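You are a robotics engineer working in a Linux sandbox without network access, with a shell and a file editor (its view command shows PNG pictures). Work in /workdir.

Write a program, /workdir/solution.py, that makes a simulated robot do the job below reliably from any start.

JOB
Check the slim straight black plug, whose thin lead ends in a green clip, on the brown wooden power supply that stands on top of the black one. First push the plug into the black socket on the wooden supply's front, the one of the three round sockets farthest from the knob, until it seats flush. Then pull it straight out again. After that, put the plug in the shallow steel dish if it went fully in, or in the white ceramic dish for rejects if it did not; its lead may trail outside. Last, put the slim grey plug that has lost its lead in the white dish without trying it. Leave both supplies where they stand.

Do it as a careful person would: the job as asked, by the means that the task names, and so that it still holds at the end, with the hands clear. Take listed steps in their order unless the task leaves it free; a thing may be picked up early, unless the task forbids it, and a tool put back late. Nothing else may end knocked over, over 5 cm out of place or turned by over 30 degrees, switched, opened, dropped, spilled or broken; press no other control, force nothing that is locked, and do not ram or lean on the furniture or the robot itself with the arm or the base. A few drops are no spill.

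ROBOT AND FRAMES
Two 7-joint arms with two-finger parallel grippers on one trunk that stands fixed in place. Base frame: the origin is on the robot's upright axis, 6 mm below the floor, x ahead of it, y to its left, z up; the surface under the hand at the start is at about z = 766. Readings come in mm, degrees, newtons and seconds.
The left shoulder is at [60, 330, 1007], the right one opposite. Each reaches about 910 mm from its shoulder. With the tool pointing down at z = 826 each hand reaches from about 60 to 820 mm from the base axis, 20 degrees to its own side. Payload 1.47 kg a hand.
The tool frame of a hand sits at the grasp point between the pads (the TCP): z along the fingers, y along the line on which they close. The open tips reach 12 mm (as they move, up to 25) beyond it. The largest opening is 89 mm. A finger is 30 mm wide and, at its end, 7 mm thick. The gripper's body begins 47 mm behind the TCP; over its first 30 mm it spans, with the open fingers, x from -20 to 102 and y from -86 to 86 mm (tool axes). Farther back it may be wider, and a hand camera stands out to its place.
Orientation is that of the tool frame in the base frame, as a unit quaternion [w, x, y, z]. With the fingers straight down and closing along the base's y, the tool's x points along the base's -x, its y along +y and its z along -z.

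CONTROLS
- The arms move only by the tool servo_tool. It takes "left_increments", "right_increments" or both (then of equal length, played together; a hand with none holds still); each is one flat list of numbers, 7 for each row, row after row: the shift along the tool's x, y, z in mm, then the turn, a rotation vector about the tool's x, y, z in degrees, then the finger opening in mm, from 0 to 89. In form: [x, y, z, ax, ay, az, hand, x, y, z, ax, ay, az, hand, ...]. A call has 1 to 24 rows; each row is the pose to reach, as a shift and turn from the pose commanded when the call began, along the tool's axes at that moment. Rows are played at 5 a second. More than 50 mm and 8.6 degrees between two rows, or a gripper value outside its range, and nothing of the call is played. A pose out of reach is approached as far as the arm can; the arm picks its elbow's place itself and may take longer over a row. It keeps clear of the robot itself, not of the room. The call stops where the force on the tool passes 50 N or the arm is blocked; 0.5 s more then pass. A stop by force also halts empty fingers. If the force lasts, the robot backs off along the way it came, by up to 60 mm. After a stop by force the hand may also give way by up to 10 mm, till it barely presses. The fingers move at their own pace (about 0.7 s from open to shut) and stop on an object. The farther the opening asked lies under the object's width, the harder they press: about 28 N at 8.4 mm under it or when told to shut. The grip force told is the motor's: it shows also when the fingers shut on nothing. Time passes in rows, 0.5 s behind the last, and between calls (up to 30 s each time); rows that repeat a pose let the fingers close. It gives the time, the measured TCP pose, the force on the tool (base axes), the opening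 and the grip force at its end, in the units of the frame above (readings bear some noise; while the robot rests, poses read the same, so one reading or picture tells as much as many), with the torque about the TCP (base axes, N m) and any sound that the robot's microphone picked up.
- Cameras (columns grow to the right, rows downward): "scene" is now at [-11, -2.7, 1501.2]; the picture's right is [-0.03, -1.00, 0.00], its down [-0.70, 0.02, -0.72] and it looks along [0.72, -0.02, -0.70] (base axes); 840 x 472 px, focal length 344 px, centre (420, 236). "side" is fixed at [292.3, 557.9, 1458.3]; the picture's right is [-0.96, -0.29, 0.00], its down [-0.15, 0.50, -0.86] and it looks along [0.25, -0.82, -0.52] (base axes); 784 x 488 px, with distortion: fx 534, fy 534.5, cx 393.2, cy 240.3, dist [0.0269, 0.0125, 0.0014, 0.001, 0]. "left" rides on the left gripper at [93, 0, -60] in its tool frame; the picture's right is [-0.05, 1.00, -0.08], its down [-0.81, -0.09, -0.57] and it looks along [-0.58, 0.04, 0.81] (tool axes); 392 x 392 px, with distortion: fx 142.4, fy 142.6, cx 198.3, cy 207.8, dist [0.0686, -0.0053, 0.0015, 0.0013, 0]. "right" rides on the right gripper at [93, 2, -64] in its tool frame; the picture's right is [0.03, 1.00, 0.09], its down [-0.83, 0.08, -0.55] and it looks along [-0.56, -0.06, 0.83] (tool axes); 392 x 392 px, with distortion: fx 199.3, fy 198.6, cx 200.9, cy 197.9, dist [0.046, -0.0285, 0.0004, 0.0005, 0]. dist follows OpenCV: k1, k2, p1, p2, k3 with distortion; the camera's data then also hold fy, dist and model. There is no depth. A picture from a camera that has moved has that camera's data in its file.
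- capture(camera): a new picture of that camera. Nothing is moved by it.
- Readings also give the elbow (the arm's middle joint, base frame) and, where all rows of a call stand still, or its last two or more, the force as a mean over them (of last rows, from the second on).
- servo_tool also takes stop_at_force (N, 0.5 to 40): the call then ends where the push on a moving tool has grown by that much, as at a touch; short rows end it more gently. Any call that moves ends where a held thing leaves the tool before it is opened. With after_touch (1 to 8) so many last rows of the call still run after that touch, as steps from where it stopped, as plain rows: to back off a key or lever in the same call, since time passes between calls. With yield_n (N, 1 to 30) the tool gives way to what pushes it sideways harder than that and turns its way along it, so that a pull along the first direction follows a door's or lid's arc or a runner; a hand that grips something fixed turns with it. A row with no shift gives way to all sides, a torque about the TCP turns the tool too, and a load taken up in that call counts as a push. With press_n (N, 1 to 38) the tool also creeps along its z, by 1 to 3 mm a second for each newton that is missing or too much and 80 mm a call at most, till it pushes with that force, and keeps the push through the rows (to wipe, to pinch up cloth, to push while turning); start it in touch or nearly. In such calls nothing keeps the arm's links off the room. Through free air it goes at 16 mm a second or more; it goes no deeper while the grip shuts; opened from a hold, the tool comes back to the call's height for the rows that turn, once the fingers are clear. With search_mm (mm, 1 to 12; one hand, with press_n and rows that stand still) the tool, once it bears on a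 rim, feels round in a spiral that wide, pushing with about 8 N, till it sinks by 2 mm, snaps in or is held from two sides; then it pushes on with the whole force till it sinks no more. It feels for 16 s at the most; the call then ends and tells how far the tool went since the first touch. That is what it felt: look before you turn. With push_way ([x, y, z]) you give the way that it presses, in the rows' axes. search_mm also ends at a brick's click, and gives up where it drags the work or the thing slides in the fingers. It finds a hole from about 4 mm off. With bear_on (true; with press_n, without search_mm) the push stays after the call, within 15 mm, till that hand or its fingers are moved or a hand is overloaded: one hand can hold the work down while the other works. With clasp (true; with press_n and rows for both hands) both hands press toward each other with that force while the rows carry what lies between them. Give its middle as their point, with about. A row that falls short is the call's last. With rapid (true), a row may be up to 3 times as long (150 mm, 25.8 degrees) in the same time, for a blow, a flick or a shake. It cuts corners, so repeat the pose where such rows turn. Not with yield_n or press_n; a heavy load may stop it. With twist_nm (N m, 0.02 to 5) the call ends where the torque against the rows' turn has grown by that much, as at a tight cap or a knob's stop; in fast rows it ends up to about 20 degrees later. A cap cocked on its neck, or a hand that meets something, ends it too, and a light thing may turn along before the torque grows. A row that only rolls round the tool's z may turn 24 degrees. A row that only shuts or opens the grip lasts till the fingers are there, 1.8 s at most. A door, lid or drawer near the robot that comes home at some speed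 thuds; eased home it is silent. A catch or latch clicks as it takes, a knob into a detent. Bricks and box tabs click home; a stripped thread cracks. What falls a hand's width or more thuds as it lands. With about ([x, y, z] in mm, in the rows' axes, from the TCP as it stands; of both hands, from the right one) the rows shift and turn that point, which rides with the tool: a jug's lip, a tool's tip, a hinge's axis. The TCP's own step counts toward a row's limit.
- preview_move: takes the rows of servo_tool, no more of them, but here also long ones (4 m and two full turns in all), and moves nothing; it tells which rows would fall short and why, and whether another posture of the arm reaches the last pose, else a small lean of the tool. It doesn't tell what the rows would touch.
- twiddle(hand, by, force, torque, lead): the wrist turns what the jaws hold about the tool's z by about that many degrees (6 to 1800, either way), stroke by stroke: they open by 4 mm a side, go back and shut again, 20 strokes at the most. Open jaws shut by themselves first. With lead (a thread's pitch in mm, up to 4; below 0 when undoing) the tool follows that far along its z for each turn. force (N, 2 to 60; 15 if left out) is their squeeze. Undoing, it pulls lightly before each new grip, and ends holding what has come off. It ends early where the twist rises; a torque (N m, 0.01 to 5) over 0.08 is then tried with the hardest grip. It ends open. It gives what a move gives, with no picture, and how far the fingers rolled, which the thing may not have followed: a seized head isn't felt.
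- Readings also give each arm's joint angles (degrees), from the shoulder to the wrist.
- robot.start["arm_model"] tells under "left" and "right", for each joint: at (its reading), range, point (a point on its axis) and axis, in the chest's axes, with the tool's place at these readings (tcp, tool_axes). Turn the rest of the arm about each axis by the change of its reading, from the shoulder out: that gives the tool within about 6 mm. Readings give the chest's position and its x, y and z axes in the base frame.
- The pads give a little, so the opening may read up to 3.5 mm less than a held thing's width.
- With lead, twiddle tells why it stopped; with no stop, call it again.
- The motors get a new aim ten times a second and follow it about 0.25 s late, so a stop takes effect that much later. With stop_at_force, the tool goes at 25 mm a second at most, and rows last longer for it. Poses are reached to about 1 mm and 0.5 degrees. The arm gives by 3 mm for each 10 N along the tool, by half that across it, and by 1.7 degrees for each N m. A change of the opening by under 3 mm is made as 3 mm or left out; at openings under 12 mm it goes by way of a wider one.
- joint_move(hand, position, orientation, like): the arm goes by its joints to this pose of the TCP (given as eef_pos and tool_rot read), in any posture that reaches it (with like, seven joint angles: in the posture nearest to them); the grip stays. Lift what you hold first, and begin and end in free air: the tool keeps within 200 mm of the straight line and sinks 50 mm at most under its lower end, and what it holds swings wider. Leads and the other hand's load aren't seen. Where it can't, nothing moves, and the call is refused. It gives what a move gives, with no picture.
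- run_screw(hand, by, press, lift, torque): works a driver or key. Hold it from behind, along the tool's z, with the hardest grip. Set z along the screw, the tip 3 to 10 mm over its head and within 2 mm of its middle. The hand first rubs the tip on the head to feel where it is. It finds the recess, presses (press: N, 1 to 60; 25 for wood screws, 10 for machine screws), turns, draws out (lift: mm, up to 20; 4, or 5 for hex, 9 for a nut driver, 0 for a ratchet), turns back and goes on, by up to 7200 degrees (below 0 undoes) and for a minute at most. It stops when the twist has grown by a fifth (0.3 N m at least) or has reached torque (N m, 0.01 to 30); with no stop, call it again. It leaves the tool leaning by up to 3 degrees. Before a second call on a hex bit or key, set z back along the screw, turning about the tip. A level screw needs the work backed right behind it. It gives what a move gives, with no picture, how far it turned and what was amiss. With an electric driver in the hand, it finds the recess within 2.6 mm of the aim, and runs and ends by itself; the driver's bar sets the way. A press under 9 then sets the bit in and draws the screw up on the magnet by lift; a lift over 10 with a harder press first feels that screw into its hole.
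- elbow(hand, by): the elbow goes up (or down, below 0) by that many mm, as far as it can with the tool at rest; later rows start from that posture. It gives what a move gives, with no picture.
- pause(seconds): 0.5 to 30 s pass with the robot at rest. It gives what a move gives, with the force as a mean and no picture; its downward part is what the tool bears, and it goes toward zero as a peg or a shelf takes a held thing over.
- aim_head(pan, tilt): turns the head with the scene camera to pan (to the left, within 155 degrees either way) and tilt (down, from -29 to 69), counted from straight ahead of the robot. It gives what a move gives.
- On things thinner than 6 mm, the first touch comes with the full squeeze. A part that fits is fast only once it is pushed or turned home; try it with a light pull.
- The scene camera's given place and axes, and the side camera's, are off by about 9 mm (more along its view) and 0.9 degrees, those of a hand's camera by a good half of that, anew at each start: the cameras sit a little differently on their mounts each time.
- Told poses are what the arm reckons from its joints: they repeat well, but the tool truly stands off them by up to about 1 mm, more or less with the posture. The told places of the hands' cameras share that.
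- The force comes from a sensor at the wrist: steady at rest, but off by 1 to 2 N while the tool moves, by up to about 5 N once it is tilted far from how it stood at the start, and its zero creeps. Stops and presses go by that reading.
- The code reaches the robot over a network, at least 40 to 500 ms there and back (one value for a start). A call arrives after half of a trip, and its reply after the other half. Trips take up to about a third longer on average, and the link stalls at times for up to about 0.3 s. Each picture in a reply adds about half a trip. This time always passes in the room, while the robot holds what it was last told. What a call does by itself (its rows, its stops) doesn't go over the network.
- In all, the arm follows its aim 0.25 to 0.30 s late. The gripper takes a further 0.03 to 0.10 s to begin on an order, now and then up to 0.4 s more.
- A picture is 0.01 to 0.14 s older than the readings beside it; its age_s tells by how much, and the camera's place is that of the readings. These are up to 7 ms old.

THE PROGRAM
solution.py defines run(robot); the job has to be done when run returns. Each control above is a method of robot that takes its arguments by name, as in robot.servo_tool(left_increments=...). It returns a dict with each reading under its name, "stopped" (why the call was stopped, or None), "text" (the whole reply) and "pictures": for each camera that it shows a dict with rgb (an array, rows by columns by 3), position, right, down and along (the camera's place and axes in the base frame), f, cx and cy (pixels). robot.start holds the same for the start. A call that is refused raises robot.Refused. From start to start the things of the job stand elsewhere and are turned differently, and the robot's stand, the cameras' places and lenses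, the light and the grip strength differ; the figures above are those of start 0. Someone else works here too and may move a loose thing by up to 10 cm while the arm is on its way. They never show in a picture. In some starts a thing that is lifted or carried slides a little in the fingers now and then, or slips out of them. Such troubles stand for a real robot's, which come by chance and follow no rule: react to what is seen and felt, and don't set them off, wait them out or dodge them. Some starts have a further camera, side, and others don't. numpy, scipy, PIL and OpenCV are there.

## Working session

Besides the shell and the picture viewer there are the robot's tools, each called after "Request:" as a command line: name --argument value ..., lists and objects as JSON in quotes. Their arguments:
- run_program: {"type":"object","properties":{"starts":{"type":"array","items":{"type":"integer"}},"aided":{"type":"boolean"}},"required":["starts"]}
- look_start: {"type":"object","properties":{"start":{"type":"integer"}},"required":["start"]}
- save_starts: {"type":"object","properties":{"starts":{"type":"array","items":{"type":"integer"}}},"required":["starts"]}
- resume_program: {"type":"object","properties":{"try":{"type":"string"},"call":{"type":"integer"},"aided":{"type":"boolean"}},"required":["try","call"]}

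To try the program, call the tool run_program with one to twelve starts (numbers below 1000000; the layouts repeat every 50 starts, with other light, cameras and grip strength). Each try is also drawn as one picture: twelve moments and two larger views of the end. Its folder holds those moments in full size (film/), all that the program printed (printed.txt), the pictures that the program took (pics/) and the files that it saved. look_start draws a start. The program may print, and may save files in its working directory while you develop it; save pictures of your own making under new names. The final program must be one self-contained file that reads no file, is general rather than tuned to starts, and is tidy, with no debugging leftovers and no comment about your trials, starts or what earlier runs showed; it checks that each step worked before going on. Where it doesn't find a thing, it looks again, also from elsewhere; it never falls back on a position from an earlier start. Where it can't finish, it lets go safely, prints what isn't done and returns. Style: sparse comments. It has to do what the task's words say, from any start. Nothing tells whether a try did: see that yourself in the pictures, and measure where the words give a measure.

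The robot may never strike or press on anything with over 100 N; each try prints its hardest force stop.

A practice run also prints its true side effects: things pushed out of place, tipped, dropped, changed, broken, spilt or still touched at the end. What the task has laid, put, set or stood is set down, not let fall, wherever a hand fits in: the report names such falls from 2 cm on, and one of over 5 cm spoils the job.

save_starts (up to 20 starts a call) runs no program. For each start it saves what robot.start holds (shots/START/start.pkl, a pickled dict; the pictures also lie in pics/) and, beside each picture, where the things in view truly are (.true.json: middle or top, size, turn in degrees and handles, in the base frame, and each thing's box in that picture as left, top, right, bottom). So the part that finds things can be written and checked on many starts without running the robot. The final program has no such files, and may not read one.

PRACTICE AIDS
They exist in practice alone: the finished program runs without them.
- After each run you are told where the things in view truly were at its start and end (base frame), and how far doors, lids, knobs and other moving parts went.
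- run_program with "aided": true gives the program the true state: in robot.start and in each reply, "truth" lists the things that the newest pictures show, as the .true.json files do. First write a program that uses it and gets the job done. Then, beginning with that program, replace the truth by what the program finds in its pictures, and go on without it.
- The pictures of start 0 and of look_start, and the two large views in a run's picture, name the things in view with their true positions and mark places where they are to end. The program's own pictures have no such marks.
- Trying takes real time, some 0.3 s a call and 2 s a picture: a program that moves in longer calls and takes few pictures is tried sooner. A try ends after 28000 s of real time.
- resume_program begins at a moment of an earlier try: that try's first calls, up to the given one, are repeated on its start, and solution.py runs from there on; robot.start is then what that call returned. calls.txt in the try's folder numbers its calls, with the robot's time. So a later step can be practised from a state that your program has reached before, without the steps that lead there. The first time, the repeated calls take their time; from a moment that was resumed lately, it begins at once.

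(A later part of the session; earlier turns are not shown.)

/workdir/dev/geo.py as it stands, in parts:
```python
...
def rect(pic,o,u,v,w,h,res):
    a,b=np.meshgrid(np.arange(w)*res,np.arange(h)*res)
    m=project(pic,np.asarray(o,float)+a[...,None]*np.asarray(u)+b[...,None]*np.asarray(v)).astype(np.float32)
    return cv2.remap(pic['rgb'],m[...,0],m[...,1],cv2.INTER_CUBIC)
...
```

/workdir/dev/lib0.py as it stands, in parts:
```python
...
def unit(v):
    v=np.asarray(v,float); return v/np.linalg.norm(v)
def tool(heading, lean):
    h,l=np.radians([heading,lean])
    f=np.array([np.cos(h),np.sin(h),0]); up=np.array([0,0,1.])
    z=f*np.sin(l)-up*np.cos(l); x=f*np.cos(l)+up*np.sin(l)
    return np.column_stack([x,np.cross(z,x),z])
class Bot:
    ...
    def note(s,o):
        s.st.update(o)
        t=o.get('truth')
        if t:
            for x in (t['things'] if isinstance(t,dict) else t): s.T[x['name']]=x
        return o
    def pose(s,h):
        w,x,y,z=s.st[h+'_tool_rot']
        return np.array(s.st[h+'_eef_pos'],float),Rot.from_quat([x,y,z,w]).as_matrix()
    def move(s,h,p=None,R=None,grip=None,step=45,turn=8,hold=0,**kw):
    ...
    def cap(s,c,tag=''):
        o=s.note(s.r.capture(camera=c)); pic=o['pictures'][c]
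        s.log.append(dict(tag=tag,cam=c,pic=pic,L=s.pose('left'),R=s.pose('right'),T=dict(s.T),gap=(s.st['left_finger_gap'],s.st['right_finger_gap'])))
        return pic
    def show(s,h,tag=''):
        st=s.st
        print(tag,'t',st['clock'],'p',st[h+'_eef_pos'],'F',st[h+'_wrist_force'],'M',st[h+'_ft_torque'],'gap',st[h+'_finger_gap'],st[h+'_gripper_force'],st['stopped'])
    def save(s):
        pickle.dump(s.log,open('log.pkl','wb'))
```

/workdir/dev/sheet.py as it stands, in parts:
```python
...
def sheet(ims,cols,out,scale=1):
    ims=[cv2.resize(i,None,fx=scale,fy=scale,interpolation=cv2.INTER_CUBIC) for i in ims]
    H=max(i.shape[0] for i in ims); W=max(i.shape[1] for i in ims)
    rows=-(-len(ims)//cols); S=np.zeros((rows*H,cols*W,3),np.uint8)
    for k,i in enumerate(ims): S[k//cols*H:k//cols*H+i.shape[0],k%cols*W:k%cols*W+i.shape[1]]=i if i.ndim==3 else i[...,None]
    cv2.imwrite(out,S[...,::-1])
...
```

View /workdir/v/a.png

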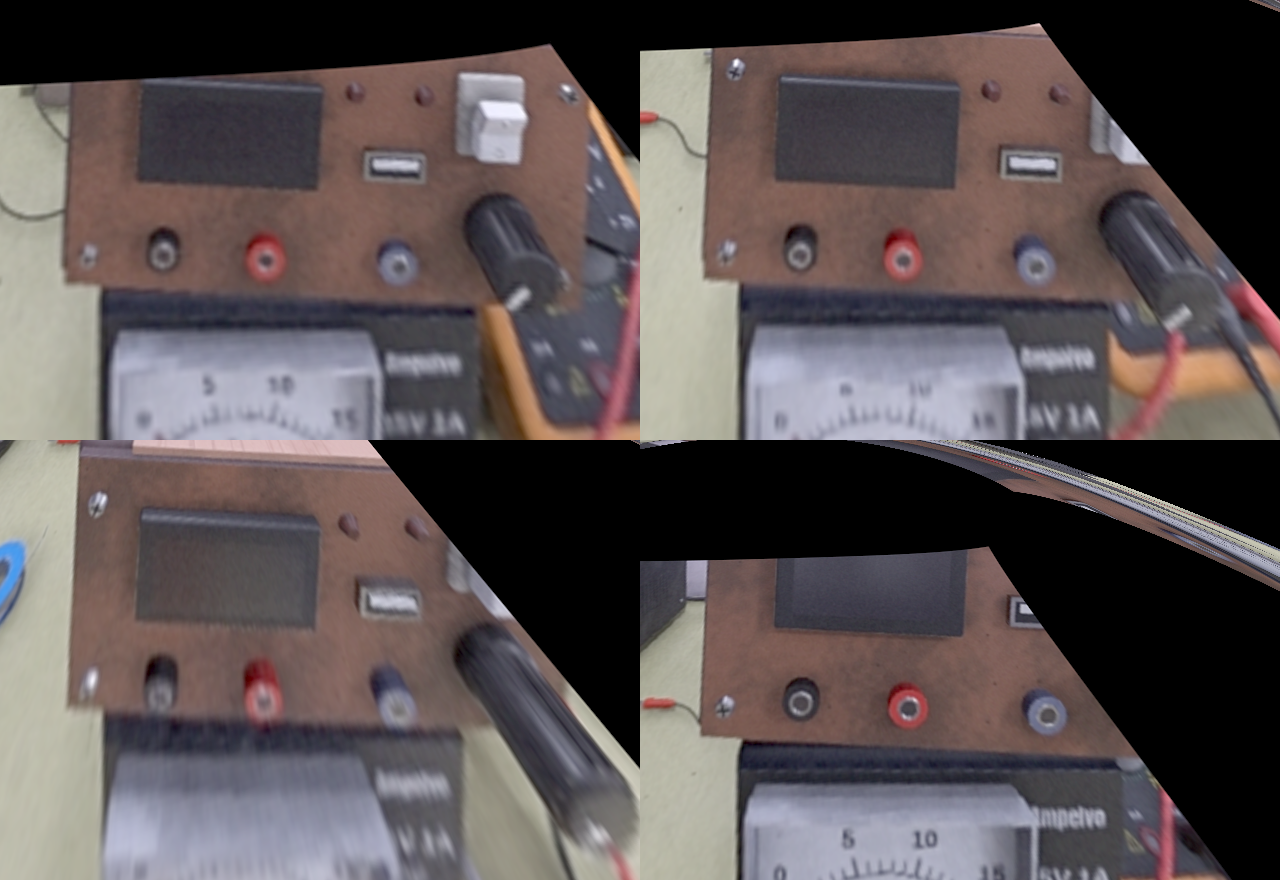

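```bash
cd /workdir && cat > dev/e2.py <<'E'
def run(robot):
    b=Bot(robot); h='right'
    P=np.array(b.T['straight black plug']['centre']); S=np.array(b.T['wooden power supply']['centre'])
    o=b.move('left',[330,260,1200])
    for lean,g in ((0,16),(0,9),(20,9),(45,16),(45,9)):
        b.move(h,[400,-100,830],tool(90,lean),grip=g,hold=3)
        b.move(h,[400,-100,800],tool(90,lean))
        o=b.move(h,[400,-100,778],tool(90,lean),step=1,stop_at_force=3); b.show(h,f'lean {lean} g {g}')
        b.note(robot.pause(seconds=0.5)); b.show(h)
        b.move(h,[400,-100,830])
    print(o['text'][:300], [l for l in o['text'].split('\n') if not l.startswith(('left','right','chest','head'))])
    b.move('left',P+[-140,100,130],tool(-30,45),grip=89)
    b.move('left',P+[-95,45,40],tool(-30,70)); b.show('left')
    R=tool(88,45)
    b.move(h,P+[0,-10,60],R,grip=18); b.cap(h)
    b.move(h,P+[0,-10,30],R); b.cap(h); b.cap('left'); b.show(h)
    b.save()
E
cat dev/lib0.py dev/e2.py > solution.py
```

```text
(no output)
```

Request:
run_program --starts '[0]' --aided true

```text
start 0: the program ran to its end; ended at 54 s after 33 calls; force stops 0; side effects: none; picture: runs/003_start0/film.png
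truly, at the start (base frame, mm): straight black plug middle [520.0, -89.0, 771.0], turned -2.0 degrees; wooden power supply middle [849.0, -143.0, 940.0], turned -92.0 degrees; steel parts dish middle [457.0, -226.0, 776.0], turned 175.0 degrees; straight grey plug middle [447.0, -8.0, 771.0], turned -85.0 degrees; white solvent dish middle [559.0, 32.0, 784.0], turned 177.0 degrees; thin green-clip lead middle [446.0, -241.0, 775.0]
truly, at the end (base frame, mm): straight black plug middle [520.0, -89.0, 771.0], turned -2.0 degrees; wooden power supply middle [849.0, -143.0, 940.0], turned -92.0 degrees; steel parts dish middle [457.0, -226.0, 776.0], turned 175.0 degrees; straight grey plug middle [447.0, -8.0, 771.0], turned -85.0 degrees; white solvent dish middle [559.0, 32.0, 784.0], turned 177.0 degrees; flux tub middle [656.0, -93.0, 783.0], turned -104.0 degrees; thin green-clip lead middle [446.0, -241.0, 775.0]; iron temperature wheel middle [670.0, -190.0, 785.0], turned to 25.0 degrees (shut -125.0, open 125.0); red supply lead middle [722.0, -34.0, 772.0]; black supply lead middle [720.0, -10.0, 771.0]; soldering iron middle [731.0, -194.0, 779.0], turned -1.0 degrees; angled black plug middle [757.0, -102.0, 780.0], turned -92.0 degrees; angled red plug middle [756.0, -132.0, 780.0], turned -92.0 degrees; voltage knob middle [756.0, -165.0, 817.0], turned to -135.0 degrees (shut -135.0, open 135.0); dc supply switch middle [757.0, -165.0, 788.0], turned to -12.0 degrees (shut -12.0, open 12.0); black meter lead middle [717.0, -257.0, 770.0]
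truly, parts that move: iron temperature wheel turns from -125 (shut) to 125 (open) degrees: 25 at the start, 25 to 25 on the way, 25 at the end; voltage knob turns from -135 (shut) to 135 (open) degrees: -135 at the start, -135 to -135 on the way, -135 at the end; dc supply switch turns from -12 (shut) to 12 (open) degrees: -12 at the start, -12 to -12 on the way, -12 at the end
lean 0 g 16 t 9.4 p [400.2, -99.8, 791.7] F [-0.2, 0.5, -0.2] M [-0.1, -0.05, 0.0] gap 15.7 0.1 stopped in row 11 (right hand): the force on the tool changed by as much as was asked; the commanded pose now lies on the row's line, as far along as the tool got
 t 10.7 p [400.3, -99.7, 791.8] F [-0.3, 0.3, -0.4] M [-0.06, -0.05, 0.0] gap 15.7 0.2 None
lean 0 g 9 t 19.0 p [400.6, -99.3, 791.8] F [-0.6, 0.5, 0.2] M [-0.1, -0.08, -0.01] gap 9.1 0.1 stopped in row 11 (right hand): the force on the tool changed by as much as was asked; the commanded pose now lies on the row's line, as far along as the tool got
 t 20.3 p [400.6, -99.3, 791.8] F [-0.7, 0.4, 0.1] M [-0.09, -0.11, 0.0] gap 9.1 0.0 None
lean 20 g 9 t 26.4 p [400.7, -100.3, 795.3] F [-0.2, 0.4, -0.1] M [-0.04, -0.03, -0.01] gap 9.1 0.1 stopped in row 7 (right hand): the force on the tool changed by as much as was asked; the commanded pose now lies on the row's line, as far along as the tool got
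 t 27.7 p [400.7, -100.4, 795.3] F [-0.3, 0.2, -0.1] M [-0.02, -0.05, -0.02] gap 9.1 0.2 None
lean 45 g 16 t 34.0 p [399.8, -100.0, 794.9] F [0.0, 0.4, -0.2] M [0.01, 0.0, -0.02] gap 16.4 0.0 stopped in row 7 (right hand): the force on the tool changed by as much as was asked; the commanded pose now lies on the row's line, as far along as the tool got
 t 35.3 p [399.7, -100.1, 794.9] F [-0.2, 0.6, -0.4] M [-0.01, -0.01, -0.02] gap 16.4 0.1 None
lean 45 g 9 t 41.2 p [400.0, -100.1, 794.8] F [-0.4, 0.4, -0.3] M [0.0, -0.02, -0.03] gap 8.8 0.1 stopped in row 8 (right hand): the force on the tool changed by as much as was asked; the commanded pose now lies on the row's line, as far along as the tool got
 t 42.5 p [400.0, -100.0, 794.8] F [-0.3, 0.5, -0.7] M [0.02, -0.02, -0.02] gap 8.8 0.2 None
clock: 41.2
left_eef_pos: [329.8, 259.9, 1199.8]
left_tool_rot: [0.0, 0.0, 1.0, 0.0]
left_wrist_force: [0.2, -0.5, 0.1]
left_ft_torque: [0.07, 0.03, 0.0]
left_finger_gap: 88.9
left_gripper_force: 0.1
left_joint angles: [37.1, -32.9, -12.9, 106.6, -7.2, 105.5, -155.8]
left_elbow: [-26.0, 409.1, 1281. ['clock: 41.2', "stopped in row 8 (right hand): the force on the tool changed by as much as was asked; the commanded pose now lies on the row's line, as far along as the tool got"]
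 t 49.9 p [421.3, -44.7, 821.6] F [-7.7, 4.0, 22.5] M [-0.44, 0.82, -0.27] gap 88.5 0.0 None
 t 52.7 p [520.6, -98.6, 802.1] F [-0.2, 0.5, -0.8] M [0.02, -0.01, -0.03] gap 17.8 0.1 None
```

```bash
cd /workdir/dev && python3 -c "
from geo import *; from sheet import *
L=pickle.load(open('../runs/003_start0/log.pkl','rb'))
ims=[gam(rect(L[i]['pic'],[535,-55,771],[0,-1,0],[-1,0,0],700,300,.1),.5) for i in (0,1,2)]
ims+=[gam(rect(L[i]['pic'],[412,8,770.5],[1,0,0],[0,-1,0],700,300,.1),.7) for i in (1,)]
for im in ims:
    for k in range(0,700,50): im[:8 if k%100 else 16,k]=255
    for k in range(0,300,50): im[k,:8]=255
sheet(ims,2,'../v/a.png')
"
```

```text
(no output)
```

View /workdir/v/a.png

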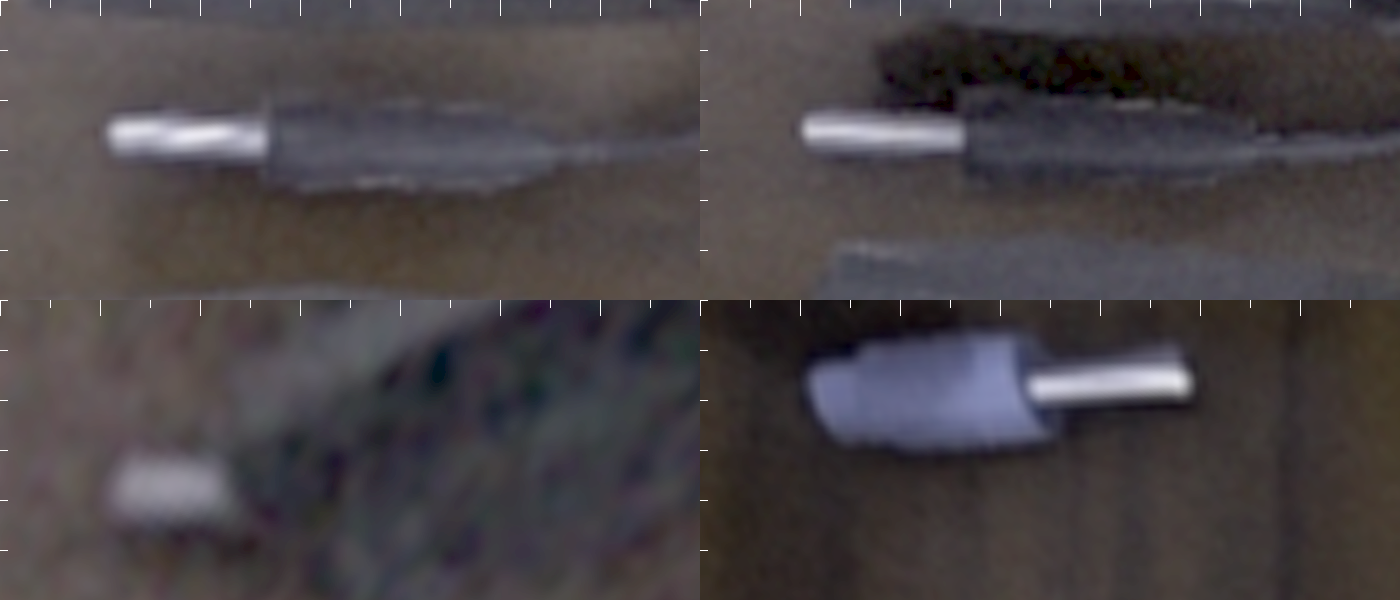

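```bash
cd /workdir && cat >> dev/lib0.py <<'E'
def extra(o): return [l for l in o['text'].split('\n') if not l.startswith(('left','right','chest','head','clock'))]
E
cat > dev/e3.py <<'E'
def run(robot):
    b=Bot(robot); h='right'
    o=b.move('left',[330,300,1200])
    sh=np.array([520.5,-81.5,771]); a=np.array([np.cos(np.radians(88)),np.sin(np.radians(88)),0])
    R=tool(88,60); g=sh-a*29.7; g[2]=766.3+25.5
    b.move(h,g+[0,0,120],R,grip=20); b.show(h); print(b.st['right_joint angles'])
    b.move(h,g+[0,0,30],R); b.cap(h); b.show(h); print(b.st['right_joint angles'])
    b.move(h,g+[0,0,6],R); b.show(h)
    b.move(h,g+[0,0,-4],R,step=0.7,stop_at_force=3); b.show(h); b.cap(h); b.cap('side')
    b.move(h,grip=0,hold=3); b.show(h); b.cap(h)
    b.move(h,g+[0,0,40],R,step=10); b.show(h); b.cap(h); print(b.T['straight black plug'])
    b.move(h,g+[0,0,160],R); 
    K=np.array([762.,-100.5,928]); a=np.array([np.cos(np.radians(-2)),np.sin(np.radians(-2)),0]); R=tool(-2,60)
    t=K-a*(29.7+16)+[0,0,21.2]
    b.move(h,t-a*80,R); b.show(h); b.cap(h); print(b.T['straight black plug'],b.st['right_joint angles'])
    b.move(h,t-a*40+[0,0,-30],R); b.show(h); b.cap(h)
    b.move(h,t-a*8,R); b.move(h,t-a*8,R); b.show(h); b.cap(h); print(b.T['straight black plug'],b.st['right_joint angles'])
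    o=b.move(h,t+a*10,R,step=0.8,stop_at_force=3); b.show(h); b.cap(h); print(b.T['straight black plug'])
    o=b.move(h,hold=8,press_n=20,search_mm=4,push_way=list(R.T@a)); b.show(h); print(extra(o)); b.cap(h); b.cap('side'); print(b.T['straight black plug'],b.T['wooden power supply'])
    b.note(robot.pause(seconds=1)); b.show(h)
    for i in range(12):
        o=b.note(robot.servo_tool(right_increments=[*(R.T@a*-2),0,0,0,0])); b.show(h); print(extra(o))
    b.cap(h); print(b.T['straight black plug'],b.T['wooden power supply'])
    b.save()
E
cat dev/lib0.py dev/e3.py > solution.py
```

```text
(no output)
```

Request:
run_program --starts '[0]' --aided true

```text
start 0: the program ran to its end; ended at 59 s after 39 calls; force stops 0; side effects: wood supply was pushed out of place; wood plug black is still touched; picture: runs/004_start0/film.png
truly, at the start (base frame, mm): straight black plug middle [520.0, -89.0, 771.0], turned -2.0 degrees; wooden power supply middle [849.0, -143.0, 940.0], turned -92.0 degrees; steel parts dish middle [457.0, -226.0, 776.0], turned 175.0 degrees; straight grey plug middle [447.0, -8.0, 771.0], turned -85.0 degrees; white solvent dish middle [559.0, 32.0, 784.0], turned 177.0 degrees; thin green-clip lead middle [446.0, -241.0, 775.0]
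truly, at the end (base frame, mm): straight black plug middle [799.0, -98.0, 933.0], turned -92.0 degrees; wooden power supply middle [918.0, -152.0, 936.0], turned -106.0 degrees; steel parts dish middle [457.0, -226.0, 776.0], turned 175.0 degrees; straight grey plug middle [447.0, -8.0, 771.0], turned -85.0 degrees; white solvent dish middle [559.0, 32.0, 784.0], turned 177.0 degrees; wooden supply knob middle [816.0, -167.0, 945.0], turned to -135.0 degrees (shut -135.0, open 135.0); wooden supply switch middle [825.0, -164.0, 972.0], turned to -12.0 degrees (shut -12.0, open 12.0); dc power supply middle [829.0, -133.0, 836.0], turned -92.0 degrees; voltage knob middle [757.0, -165.0, 819.0], turned to -135.0 degrees (shut -135.0, open 135.0); angled black plug middle [757.0, -102.0, 781.0], turned -92.0 degrees; dc supply switch middle [758.0, -165.0, 789.0], turned to -12.0 degrees (shut -12.0, open 12.0); angled red plug middle [756.0, -132.0, 781.0], turned -92.0 degrees; red supply lead middle [723.0, -34.0, 772.0]; thin green-clip lead middle [644.0, -176.0, 818.0]; soldering iron middle [731.0, -194.0, 779.0], turned -1.0 degrees; black supply lead middle [720.0, -10.0, 771.0]
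truly, parts that move: iron temperature wheel turns from -125 (shut) to 125 (open) degrees: 25 at the start, 25 to 25 on the way, 25 at the end; wooden supply knob turns from -135 (shut) to 135 (open) degrees: -135 at the start, -135 to -135 on the way, -135 at the end; wooden supply switch turns from -12 (shut) to 12 (open) degrees: -12 at the start, -12 to -12 on the way, -12 at the end; voltage knob turns from -135 (shut) to 135 (open) degrees: -135 at the start, -135 to -135 on the way, -135 at the end; dc supply switch turns from -12 (shut) to 12 (open) degrees: -12 at the start, -12 to -12 on the way, -12 at the end
tilt': 90, 'foot_top_z': [923.0, 933.0]} [66.9, 46.0, -49.9, 85.7, 158.6, -11.9, -115.8]
 t 33.0 p [721.6, -98.4, 949.1] F [-1.3, 0.1, -0.9] M [-0.01, -0.21, 0.01] gap 7.3 27.9 stopped in row 21 (right hand): the force on the tool changed by as much as was asked; the commanded pose now lies on the row's line, as far along as the tool got
{'name': 'straight black plug', 'centre': [744.0, -99.0, 928.0], 'size': [9.0, 9.0, 41.0], 'yaw': -92.0, 'tilt': 90, 'foot_top_z': [922.0, 933.0]}
 t 43.0 p [801.2, -97.7, 952.0] F [-1.9, 0.1, -0.6] M [-0.02, -0.17, -0.02] gap 7.3 28.3 None
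['the right tool went since the first touch: [78.5, -0.3, 2.3]']
{'name': 'straight black plug', 'centre': [822.0, -98.0, 932.0], 'size': [9.0, 9.0, 41.0], 'yaw': -92.0, 'tilt': 100, 'foot_top_z': [923.0, 941.0]} {'name': 'wooden power supply', 'centre': [918.0, -152.0, 936.0], 'size': [136.0, 172.0, 74.0], 'yaw': -106.0, 'tilt': 11, 'foot_top_z': [880.0, 992.0]}
 t 45.6 p [801.2, -97.6, 952.0] F [-1.8, 0.2, -0.7] M [-0.02, -0.19, 0.0] gap 7.3 27.9 None
 t 46.6 p [799.8, -98.1, 951.7] F [-0.9, 0.3, -0.7] M [-0.03, -0.16, -0.05] gap 7.3 28.2 None
[]
 t 47.6 p [798.4, -98.5, 952.5] F [-0.9, -0.1, -0.9] M [0.0, -0.17, 0.02] gap 7.3 27.9 None
[]
 t 48.7 p [796.3, -98.0, 952.2] F [-0.7, 0.3, -1.2] M [-0.03, -0.21, -0.03] gap 7.3 27.8 None
[]
 t 49.7 p [794.3, -98.2, 952.0] F [-0.7, 0.1, -0.5] M [-0.02, -0.12, -0.01] gap 7.3 28.2 None
[]
 t 50.7 p [792.4, -98.1, 952.1] F [-0.7, 0.0, -0.8] M [-0.01, -0.16, 0.0] gap 7.3 28.7 None
[]
 t 52.5 p [790.5, -97.9, 952.1] F [-0.8, 0.3, -0.9] M [-0.04, -0.16, -0.02] gap 7.3 27.8 None
[]
 t 53.4 p [788.3, -98.1, 953.5] F [-0.5, 0.3, -1.2] M [-0.04, -0.19, -0.04] gap 7.3 28.3 None
[]
 t 54.4 p [786.4, -98.1, 953.3] F [-0.6, 0.4, -0.8] M [-0.05, -0.14, -0.06] gap 7.3 28.0 None
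[]
 t 55.4 p [784.2, -97.6, 952.6] F [-0.9, 0.2, -0.9] M [-0.04, -0.17, -0.03] gap 7.3 28.1 None
[]
 t 56.4 p [782.6, -98.1, 953.5] F [-0.3, 0.3, -0.8] M [-0.04, -0.12, -0.04] gap 7.3 27.4 None
[]
 t 57.4 p [780.4, -98.2, 953.4] F [-0.6, 0.5, -1.1] M [-0.06, -0.18, -0.07] gap 7.3 27.6 None
[]
 t 58.4 p [778.0, -97.3, 952.6] F [-0.8, 0.2, -1.0] M [-0.03, -0.18, -0.02] gap 7.3 28.2 None
[]
{'name': 'straight black plug', 'centre': [799.0, -98.0, 932.0], 'size': [9.0, 9.0, 41.0], 'yaw': -92.0, 'tilt': 100, 'foot_top_z': [923.0, 941.0]} {'name': 'wooden power supply', 'centre': [918.0, -152.0, 936.0], 'size': [136.0, 172.0, 74.0], 'yaw': -106.0, 'tilt': 11, 'foot_top_z': [880.0, 992.0]}
```

```bash
cd /workdir; head -16 runs/004_start0/printed.txt | cut -c1-230; cd dev; python3 -c "
from geo import *; from sheet import *
L=pickle.load(open('../runs/004_start0/log.pkl','rb'))
ims=[gam(L[i]['pic']['rgb'][60:340,60:340],.7) for i in (1,3,6,7,8,9)]
sheet(ims,3,'../v/a.png',1.8)
cv2.imwrite('../v/b.png',np.hstack([L[2]['pic']['rgb'],L[10]['pic']['rgb']])[...,::-1])
"
```

```text
 t 6.2 p [519.1, -110.1, 912.2] F [-0.7, 0.6, -1.0] M [0.09, -0.03, -0.08] gap 19.6 0.1 None
[53.9, 19.0, -53.3, 125.6, 82.3, 76.7, -134.7]
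 t 8.4 p [519.8, -111.6, 821.5] F [-0.2, 0.8, -1.1] M [0.09, 0.01, -0.02] gap 19.6 0.1 None
[47.3, 33.6, -46.9, 124.4, 92.4, 81.1, -145.5]
 t 9.7 p [520.0, -111.8, 798.6] F [-0.8, 0.7, -0.8] M [0.04, -0.03, -0.11] gap 19.6 0.0 None
 t 13.1 p [519.2, -110.6, 792.1] F [-0.3, 0.8, 0.3] M [-0.04, 0.04, -0.03] gap 19.6 0.0 stopped in row 13 (right hand): the force on the tool changed by as much as was asked; the commanded pose now lies on the row's line, as far a
 t 15.9 p [519.1, -110.7, 792.1] F [-0.1, 0.7, -0.5] M [0.01, 0.03, -0.01] gap 7.3 28.0 None
 t 17.9 p [519.7, -111.0, 832.5] F [-0.3, 0.8, -1.0] M [0.07, -0.01, -0.02] gap 7.3 27.6 None
{'name': 'straight black plug', 'centre': [520.0, -89.0, 811.0], 'size': [9.0, 9.0, 41.0], 'yaw': -2.0, 'tilt': 90, 'foot_top_z': [807.0, 816.0]}
 t 23.0 p [636.2, -96.0, 949.4] F [-0.7, 0.2, -1.0] M [-0.02, -0.16, -0.01] gap 7.3 28.0 None
{'name': 'straight black plug', 'centre': [658.0, -96.0, 928.0], 'size': [9.0, 9.0, 41.0], 'yaw': -91.0, 'tilt': 90, 'foot_top_z': [923.0, 933.0]} [86.8, 43.3, -66.8, 102.0, 176.5, -8.4, -129.1]
 t 24.6 p [676.6, -97.6, 919.2] F [-0.7, 0.9, -0.9] M [-0.07, -0.15, -0.09] gap 7.3 28.0 None
 t 27.8 p [708.1, -99.0, 949.8] F [-0.9, 0.4, -1.0] M [-0.05, -0.18, -0.05] gap 7.3 27.9 None
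{'name': 'straight black plug', 'centre': [730.0, -99.0, 928.0], 'size': [9.0, 9.0, 41.0], 'yaw': -91.0, 'tilt': 90, 'foot_top_z': [923.0, 933.0]} [66.9, 46.0, -49.9, 85.7, 158.6, -11.9, -115.8]
 t 33.0 p [721.6, -98.4, 949.1] F [-1.3, 0.1, -0.9] M [-0.01, -0.21, 0.01] gap 7.3 27.9 stopped in row 21 (right hand): the force on the tool changed by as much as was asked; the commanded pose now lies on the row's line, as far a
{'name': 'straight black plug', 'centre': [744.0, -99.0, 928.0], 'size': [9.0, 9.0, 41.0], 'yaw': -92.0, 'tilt': 90, 'foot_top_z': [922.0, 933.0]}
```

View /workdir/v/a.png

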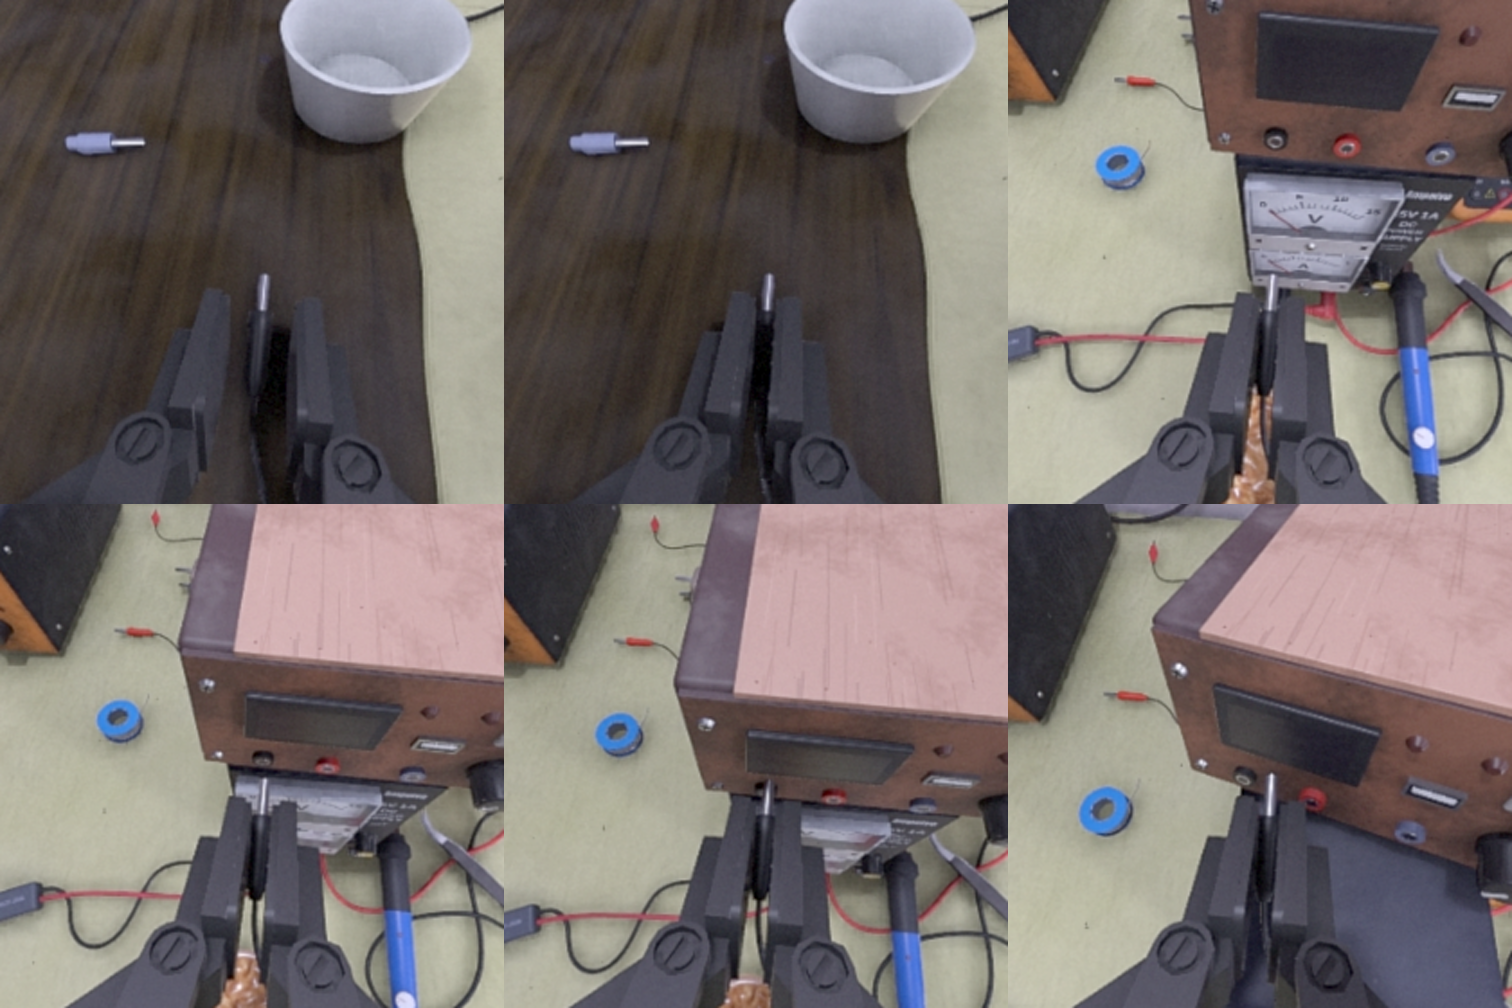

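View /workdir/v/b.png

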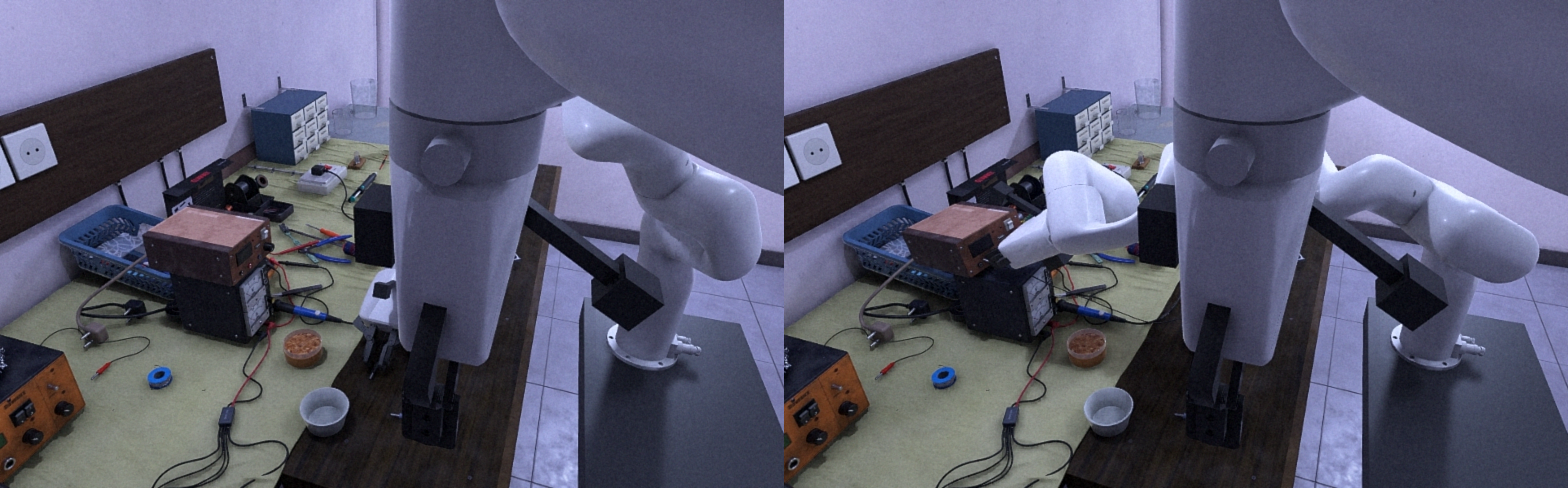

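```bash
cd /workdir && cat >> dev/lib0.py <<'E'
def rot(ax,deg): return Rot.from_rotvec(unit(ax)*deg,degrees=True).as_matrix()
def short(b,n): 
    t=b.T[n]; return (t['centre'],t.get('yaw'),t.get('tilt'))
E
cat > dev/e4.py <<'E'
def run(robot):
    b=Bot(robot); h='right'
    o=b.move('left',[330,200,1200])
    sh=np.array([520.5,-81.5,771]); a=np.array([np.cos(np.radians(88)),np.sin(np.radians(88)),0])
    R=tool(88,60); g=sh-a*29.7; g[2]=766.3+25.5
    b.move(h,g+[0,0,120],R,grip=20)
    b.move(h,g+[0,0,6],R)
    b.move(h,g+[0,0,-4],R,step=0.7,stop_at_force=3)
    b.move(h,grip=0,hold=3); b.show(h); b.cap(h)
    b.move(h,g+[0,0,40],R,step=10)
    b.move(h,g+[0,0,160],R)
    K=np.array([762.,-100.5,928]); a=np.array([np.cos(np.radians(-2)),np.sin(np.radians(-2)),0]); R0=tool(-2,60)
    tip=R0.T@(a*45.7-[0,0,21.2])
    R=rot(a,75)@R0
    t=K-R@tip
    b.move(h,t-a*90,R); b.show(h); b.cap(h); print(short(b,'straight black plug'),b.st['right_joint angles'])
    RL=tool(-42,72)@rot([0,0,1],-30)
    C=np.array([795,-108,979.]); TL=C-RL@[-15,0,25]
    b.move('left',[430,220,1130],tool(-100,30)); print(b.st['left_joint angles'])
    b.move('left',TL-RL[:,2]*120+[0,0,0],RL,grip=0); b.show('left'); print(b.st['left_joint angles']); b.cap('left')
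    o=b.move('left',TL+[0,0,20],RL); b.show('left',str(TL)); print(b.st['left_joint angles'],extra(o))
    o=b.move('left',TL+[0,0,-5],RL,step=1.5,stop_at_force=4); b.show('left')
    o=b.move('left',hold=12,press_n=30,push_way=list(RL.T@[0,0,-1]),bear_on=True); b.show('left'); print(extra(o)); b.cap('left'); print(short(b,'wooden power supply'))
    o=b.move(h,t-a*40,R); b.show(h,str(t-a*40)); b.cap(h); print(extra(o))
    o=b.move(h,t-a*6,R); b.show(h,str(t-a*6)); b.cap(h); b.cap('left'); b.cap('side'); b.cap('scene'); print(extra(o),short(b,'straight black plug'),b.st['right_joint angles'])
    print(robot.preview_move(right_increments=[*(R.T@a*30),0,0,0,0])['text'])
    b.show('left')
    b.save()
E
cat dev/lib0.py dev/e4.py > solution.py
```

```text
(no output)
```

Request:
run_program --starts '[0]' --aided true

```text
start 0: the program ran to its end; ended at 43 s after 25 calls; force stops 0; side effects: wood supply is still touched; wood plug black is still touched; picture: runs/005_start0/film.png
truly, at the start (base frame, mm): straight black plug middle [520.0, -89.0, 771.0], turned -2.0 degrees; wooden power supply middle [849.0, -143.0, 940.0], turned -92.0 degrees; steel parts dish middle [457.0, -226.0, 776.0], turned 175.0 degrees; straight grey plug middle [447.0, -8.0, 771.0], turned -85.0 degrees; white solvent dish middle [559.0, 32.0, 784.0], turned 177.0 degrees; thin green-clip lead middle [446.0, -241.0, 775.0]
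truly, at the end (base frame, mm): straight black plug middle [733.0, -99.0, 927.0], turned -93.0 degrees; wooden power supply middle [849.0, -143.0, 940.0], turned -92.0 degrees; steel parts dish middle [457.0, -226.0, 776.0], turned 175.0 degrees; straight grey plug middle [447.0, -8.0, 771.0], turned -85.0 degrees; white solvent dish middle [559.0, 32.0, 784.0], turned 177.0 degrees; wooden supply knob middle [755.0, -183.0, 927.0], turned to -135.0 degrees (shut -135.0, open 135.0); wooden supply switch middle [757.0, -180.0, 956.0], turned to -12.0 degrees (shut -12.0, open 12.0); dc power supply middle [829.0, -133.0, 836.0], turned -92.0 degrees; angled black plug middle [757.0, -102.0, 780.0], turned -92.0 degrees; angled red plug middle [756.0, -132.0, 780.0], turned -92.0 degrees; dc supply switch middle [757.0, -165.0, 788.0], turned to -12.0 degrees (shut -12.0, open 12.0); flux tub middle [656.0, -93.0, 783.0], turned -104.0 degrees; iron temperature wheel middle [670.0, -190.0, 785.0], turned to 25.0 degrees (shut -125.0, open 125.0); soldering iron middle [731.0, -194.0, 779.0], turned -1.0 degrees; thin green-clip lead middle [584.0, -179.0, 825.0]; red supply lead middle [722.0, -34.0, 772.0]
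truly, parts that move: iron temperature wheel turns from -125 (shut) to 125 (open) degrees: 25 at the start, 25 to 25 on the way, 25 at the end; wooden supply knob turns from -135 (shut) to 135 (open) degrees: -135 at the start, -135 to -135 on the way, -135 at the end; wooden supply switch turns from -12 (shut) to 12 (open) degrees: -12 at the start, -12 to -12 on the way, -12 at the end; voltage knob turns from -135 (shut) to 135 (open) degrees: -135 at the start, -135 to -135 on the way, -135 at the end; dc supply switch turns from -12 (shut) to 12 (open) degrees: -12 at the start, -12 to -12 on the way, -12 at the end
 t 13.3 p [520.3, -111.1, 792.2] F [-0.2, 0.5, -0.7] M [0.04, 0.02, -0.02] gap 7.3 27.6 None
 t 20.7 p [626.0, -115.5, 933.7] F [-0.7, 0.7, -1.8] M [0.11, -0.23, -0.13] gap 7.3 27.8 None
([649.0, -96.0, 928.0], -90.0, 91) [55.7, 16.0, -37.7, 134.0, 168.4, 51.5, -86.9]
[22.1, -17.3, -19.6, 111.3, 24.2, 89.2, -97.7]
 t 28.0 p [701.6, -11.7, 1038.2] F [0.2, -2.2, 2.5] M [0.34, 0.28, 0.2] gap 0.0 19.3 None
[34.4, 22.9, -7.4, 96.0, 126.5, 18.1, -100.3]
[785.33 -89.2  999.08] t 29.9 p [785.4, -88.5, 1018.4] F [0.1, -2.3, 2.1] M [0.31, 0.24, 0.21] gap 0.0 18.9 None
[35.4, 47.8, -5.7, 63.3, 107.2, 11.7, -76.3] []
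 t 34.0 p [785.8, -89.5, 1001.4] F [0.4, -2.6, 3.4] M [0.35, 0.29, 0.21] gap 0.0 19.4 stopped in row 17 (left hand): the force on the tool changed by as much as was asked; the commanded pose now lies on the row's line, as far along as the tool got
 t 37.4 p [785.5, -88.1, 1000.9] F [-8.1, 3.9, 30.2] M [0.11, 0.17, 0.15] gap 0.0 18.2 None
[]
([849.0, -143.0, 940.0], -92.0, 2)
[ 675.64 -117.97  933.49] t 39.7 p [675.8, -118.1, 933.2] F [-0.9, 0.7, -1.4] M [0.08, -0.17, -0.14] gap 7.3 27.5 None
[]
[ 709.62 -119.16  933.49] t 41.2 p [709.8, -118.6, 932.6] F [-0.6, 1.0, -1.5] M [0.08, -0.19, -0.15] gap 7.3 28.3 None
[] ([733.0, -99.0, 927.0], -93.0, 90) [48.6, 29.7, -35.8, 116.2, 163.1, 47.8, -76.1]
every row is in reach
 t 41.2 p [785.2, -88.6, 1000.9] F [-8.5, 3.6, 30.3] M [0.11, 0.17, 0.17] gap 0.0 18.6 None
```

```bash
cd /workdir/dev; tail -8 ../runs/005_start0/calls.txt; python3 -c "
from geo import *; from sheet import *
L=pickle.load(open('../runs/005_start0/log.pkl','rb'))
ims=[gam(L[i]['pic']['rgb'],.7) for i in (1,2,4,5,6)]+[cv2.resize(L[7]['pic']['rgb'][140:336,130:326],(392,392))]
sheet(ims,3,'../v/a.png',1.3)
"
```

```text
18 39.7 s servo_tool
19 40.0 s capture
20 41.2 s servo_tool
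21 41.5 s capture
22 41.8 s capture
23 42.2 s capture
24 42.6 s capture
25 43.0 s preview_move
```

View /workdir/v/a.png

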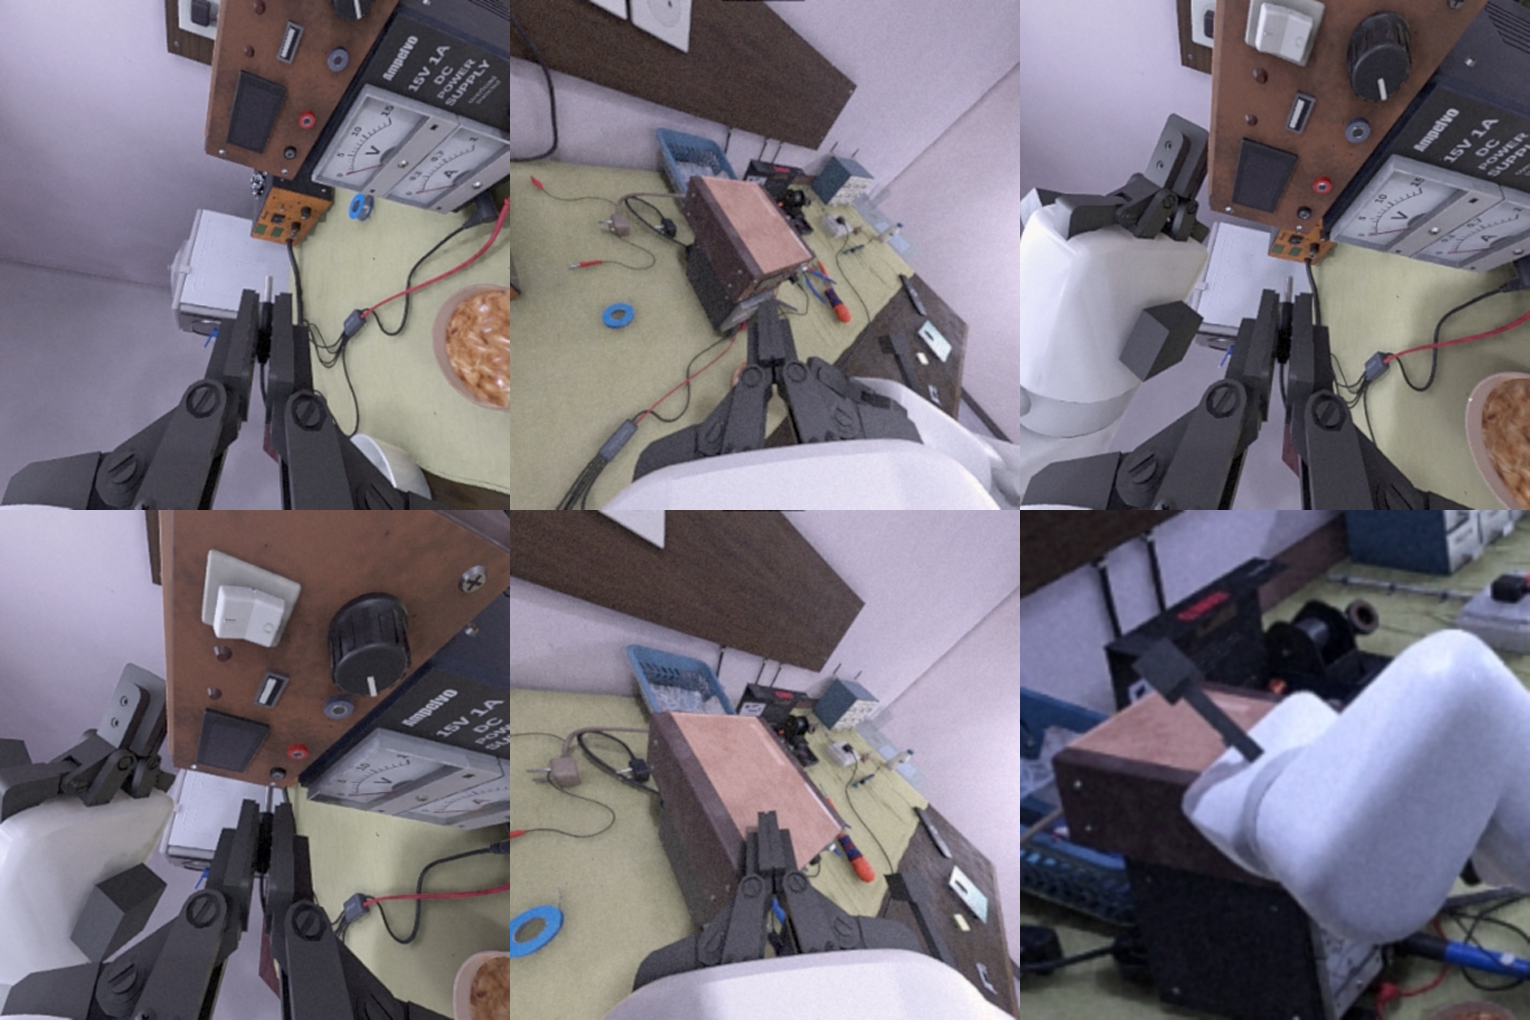

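```bash
cd /workdir && cat > dev/e5.py <<'E'
def run(robot):
    b=Bot(robot); h='right'; b.note(robot.pause(seconds=.5)); b.grip={'left':0,'right':0}
    K=np.array([762.,-100.5,924]); a=np.array([np.cos(np.radians(-2)),np.sin(np.radians(-2)),0]); R0=tool(-2,60)
    tip=R0.T@(a*45.7-[0,0,21.2])
    R=rot(a,75)@R0
    def tp(): p,Q=b.pose(h); return p+Q@tip-K
    for dy,dz in [(0,z) for z in (4,3,2,1,0,-1,-2,-3)]+[(y,0) for y in (-4,-3,-2,-1,1,2,3,4)]:
        t=K+[0,dy,dz]-R@tip
        b.move(h,t-a*3,R); s=tp()
        o=b.move(h,t+a*12,R,step=0.65,stop_at_force=3)
        print(dy,dz,s,tp(),b.st['right_wrist_force'],bool(o['stopped']))
        b.move(h,b.pose(h)[0]-a*(tp()[0]+3),R,step=3)
    b.cap(h); print(short(b,'straight black plug'),short(b,'wooden power supply'),tp())
    b.save()
E
cat dev/lib0.py dev/e5.py > solution.py
```

```text
(no output)
```

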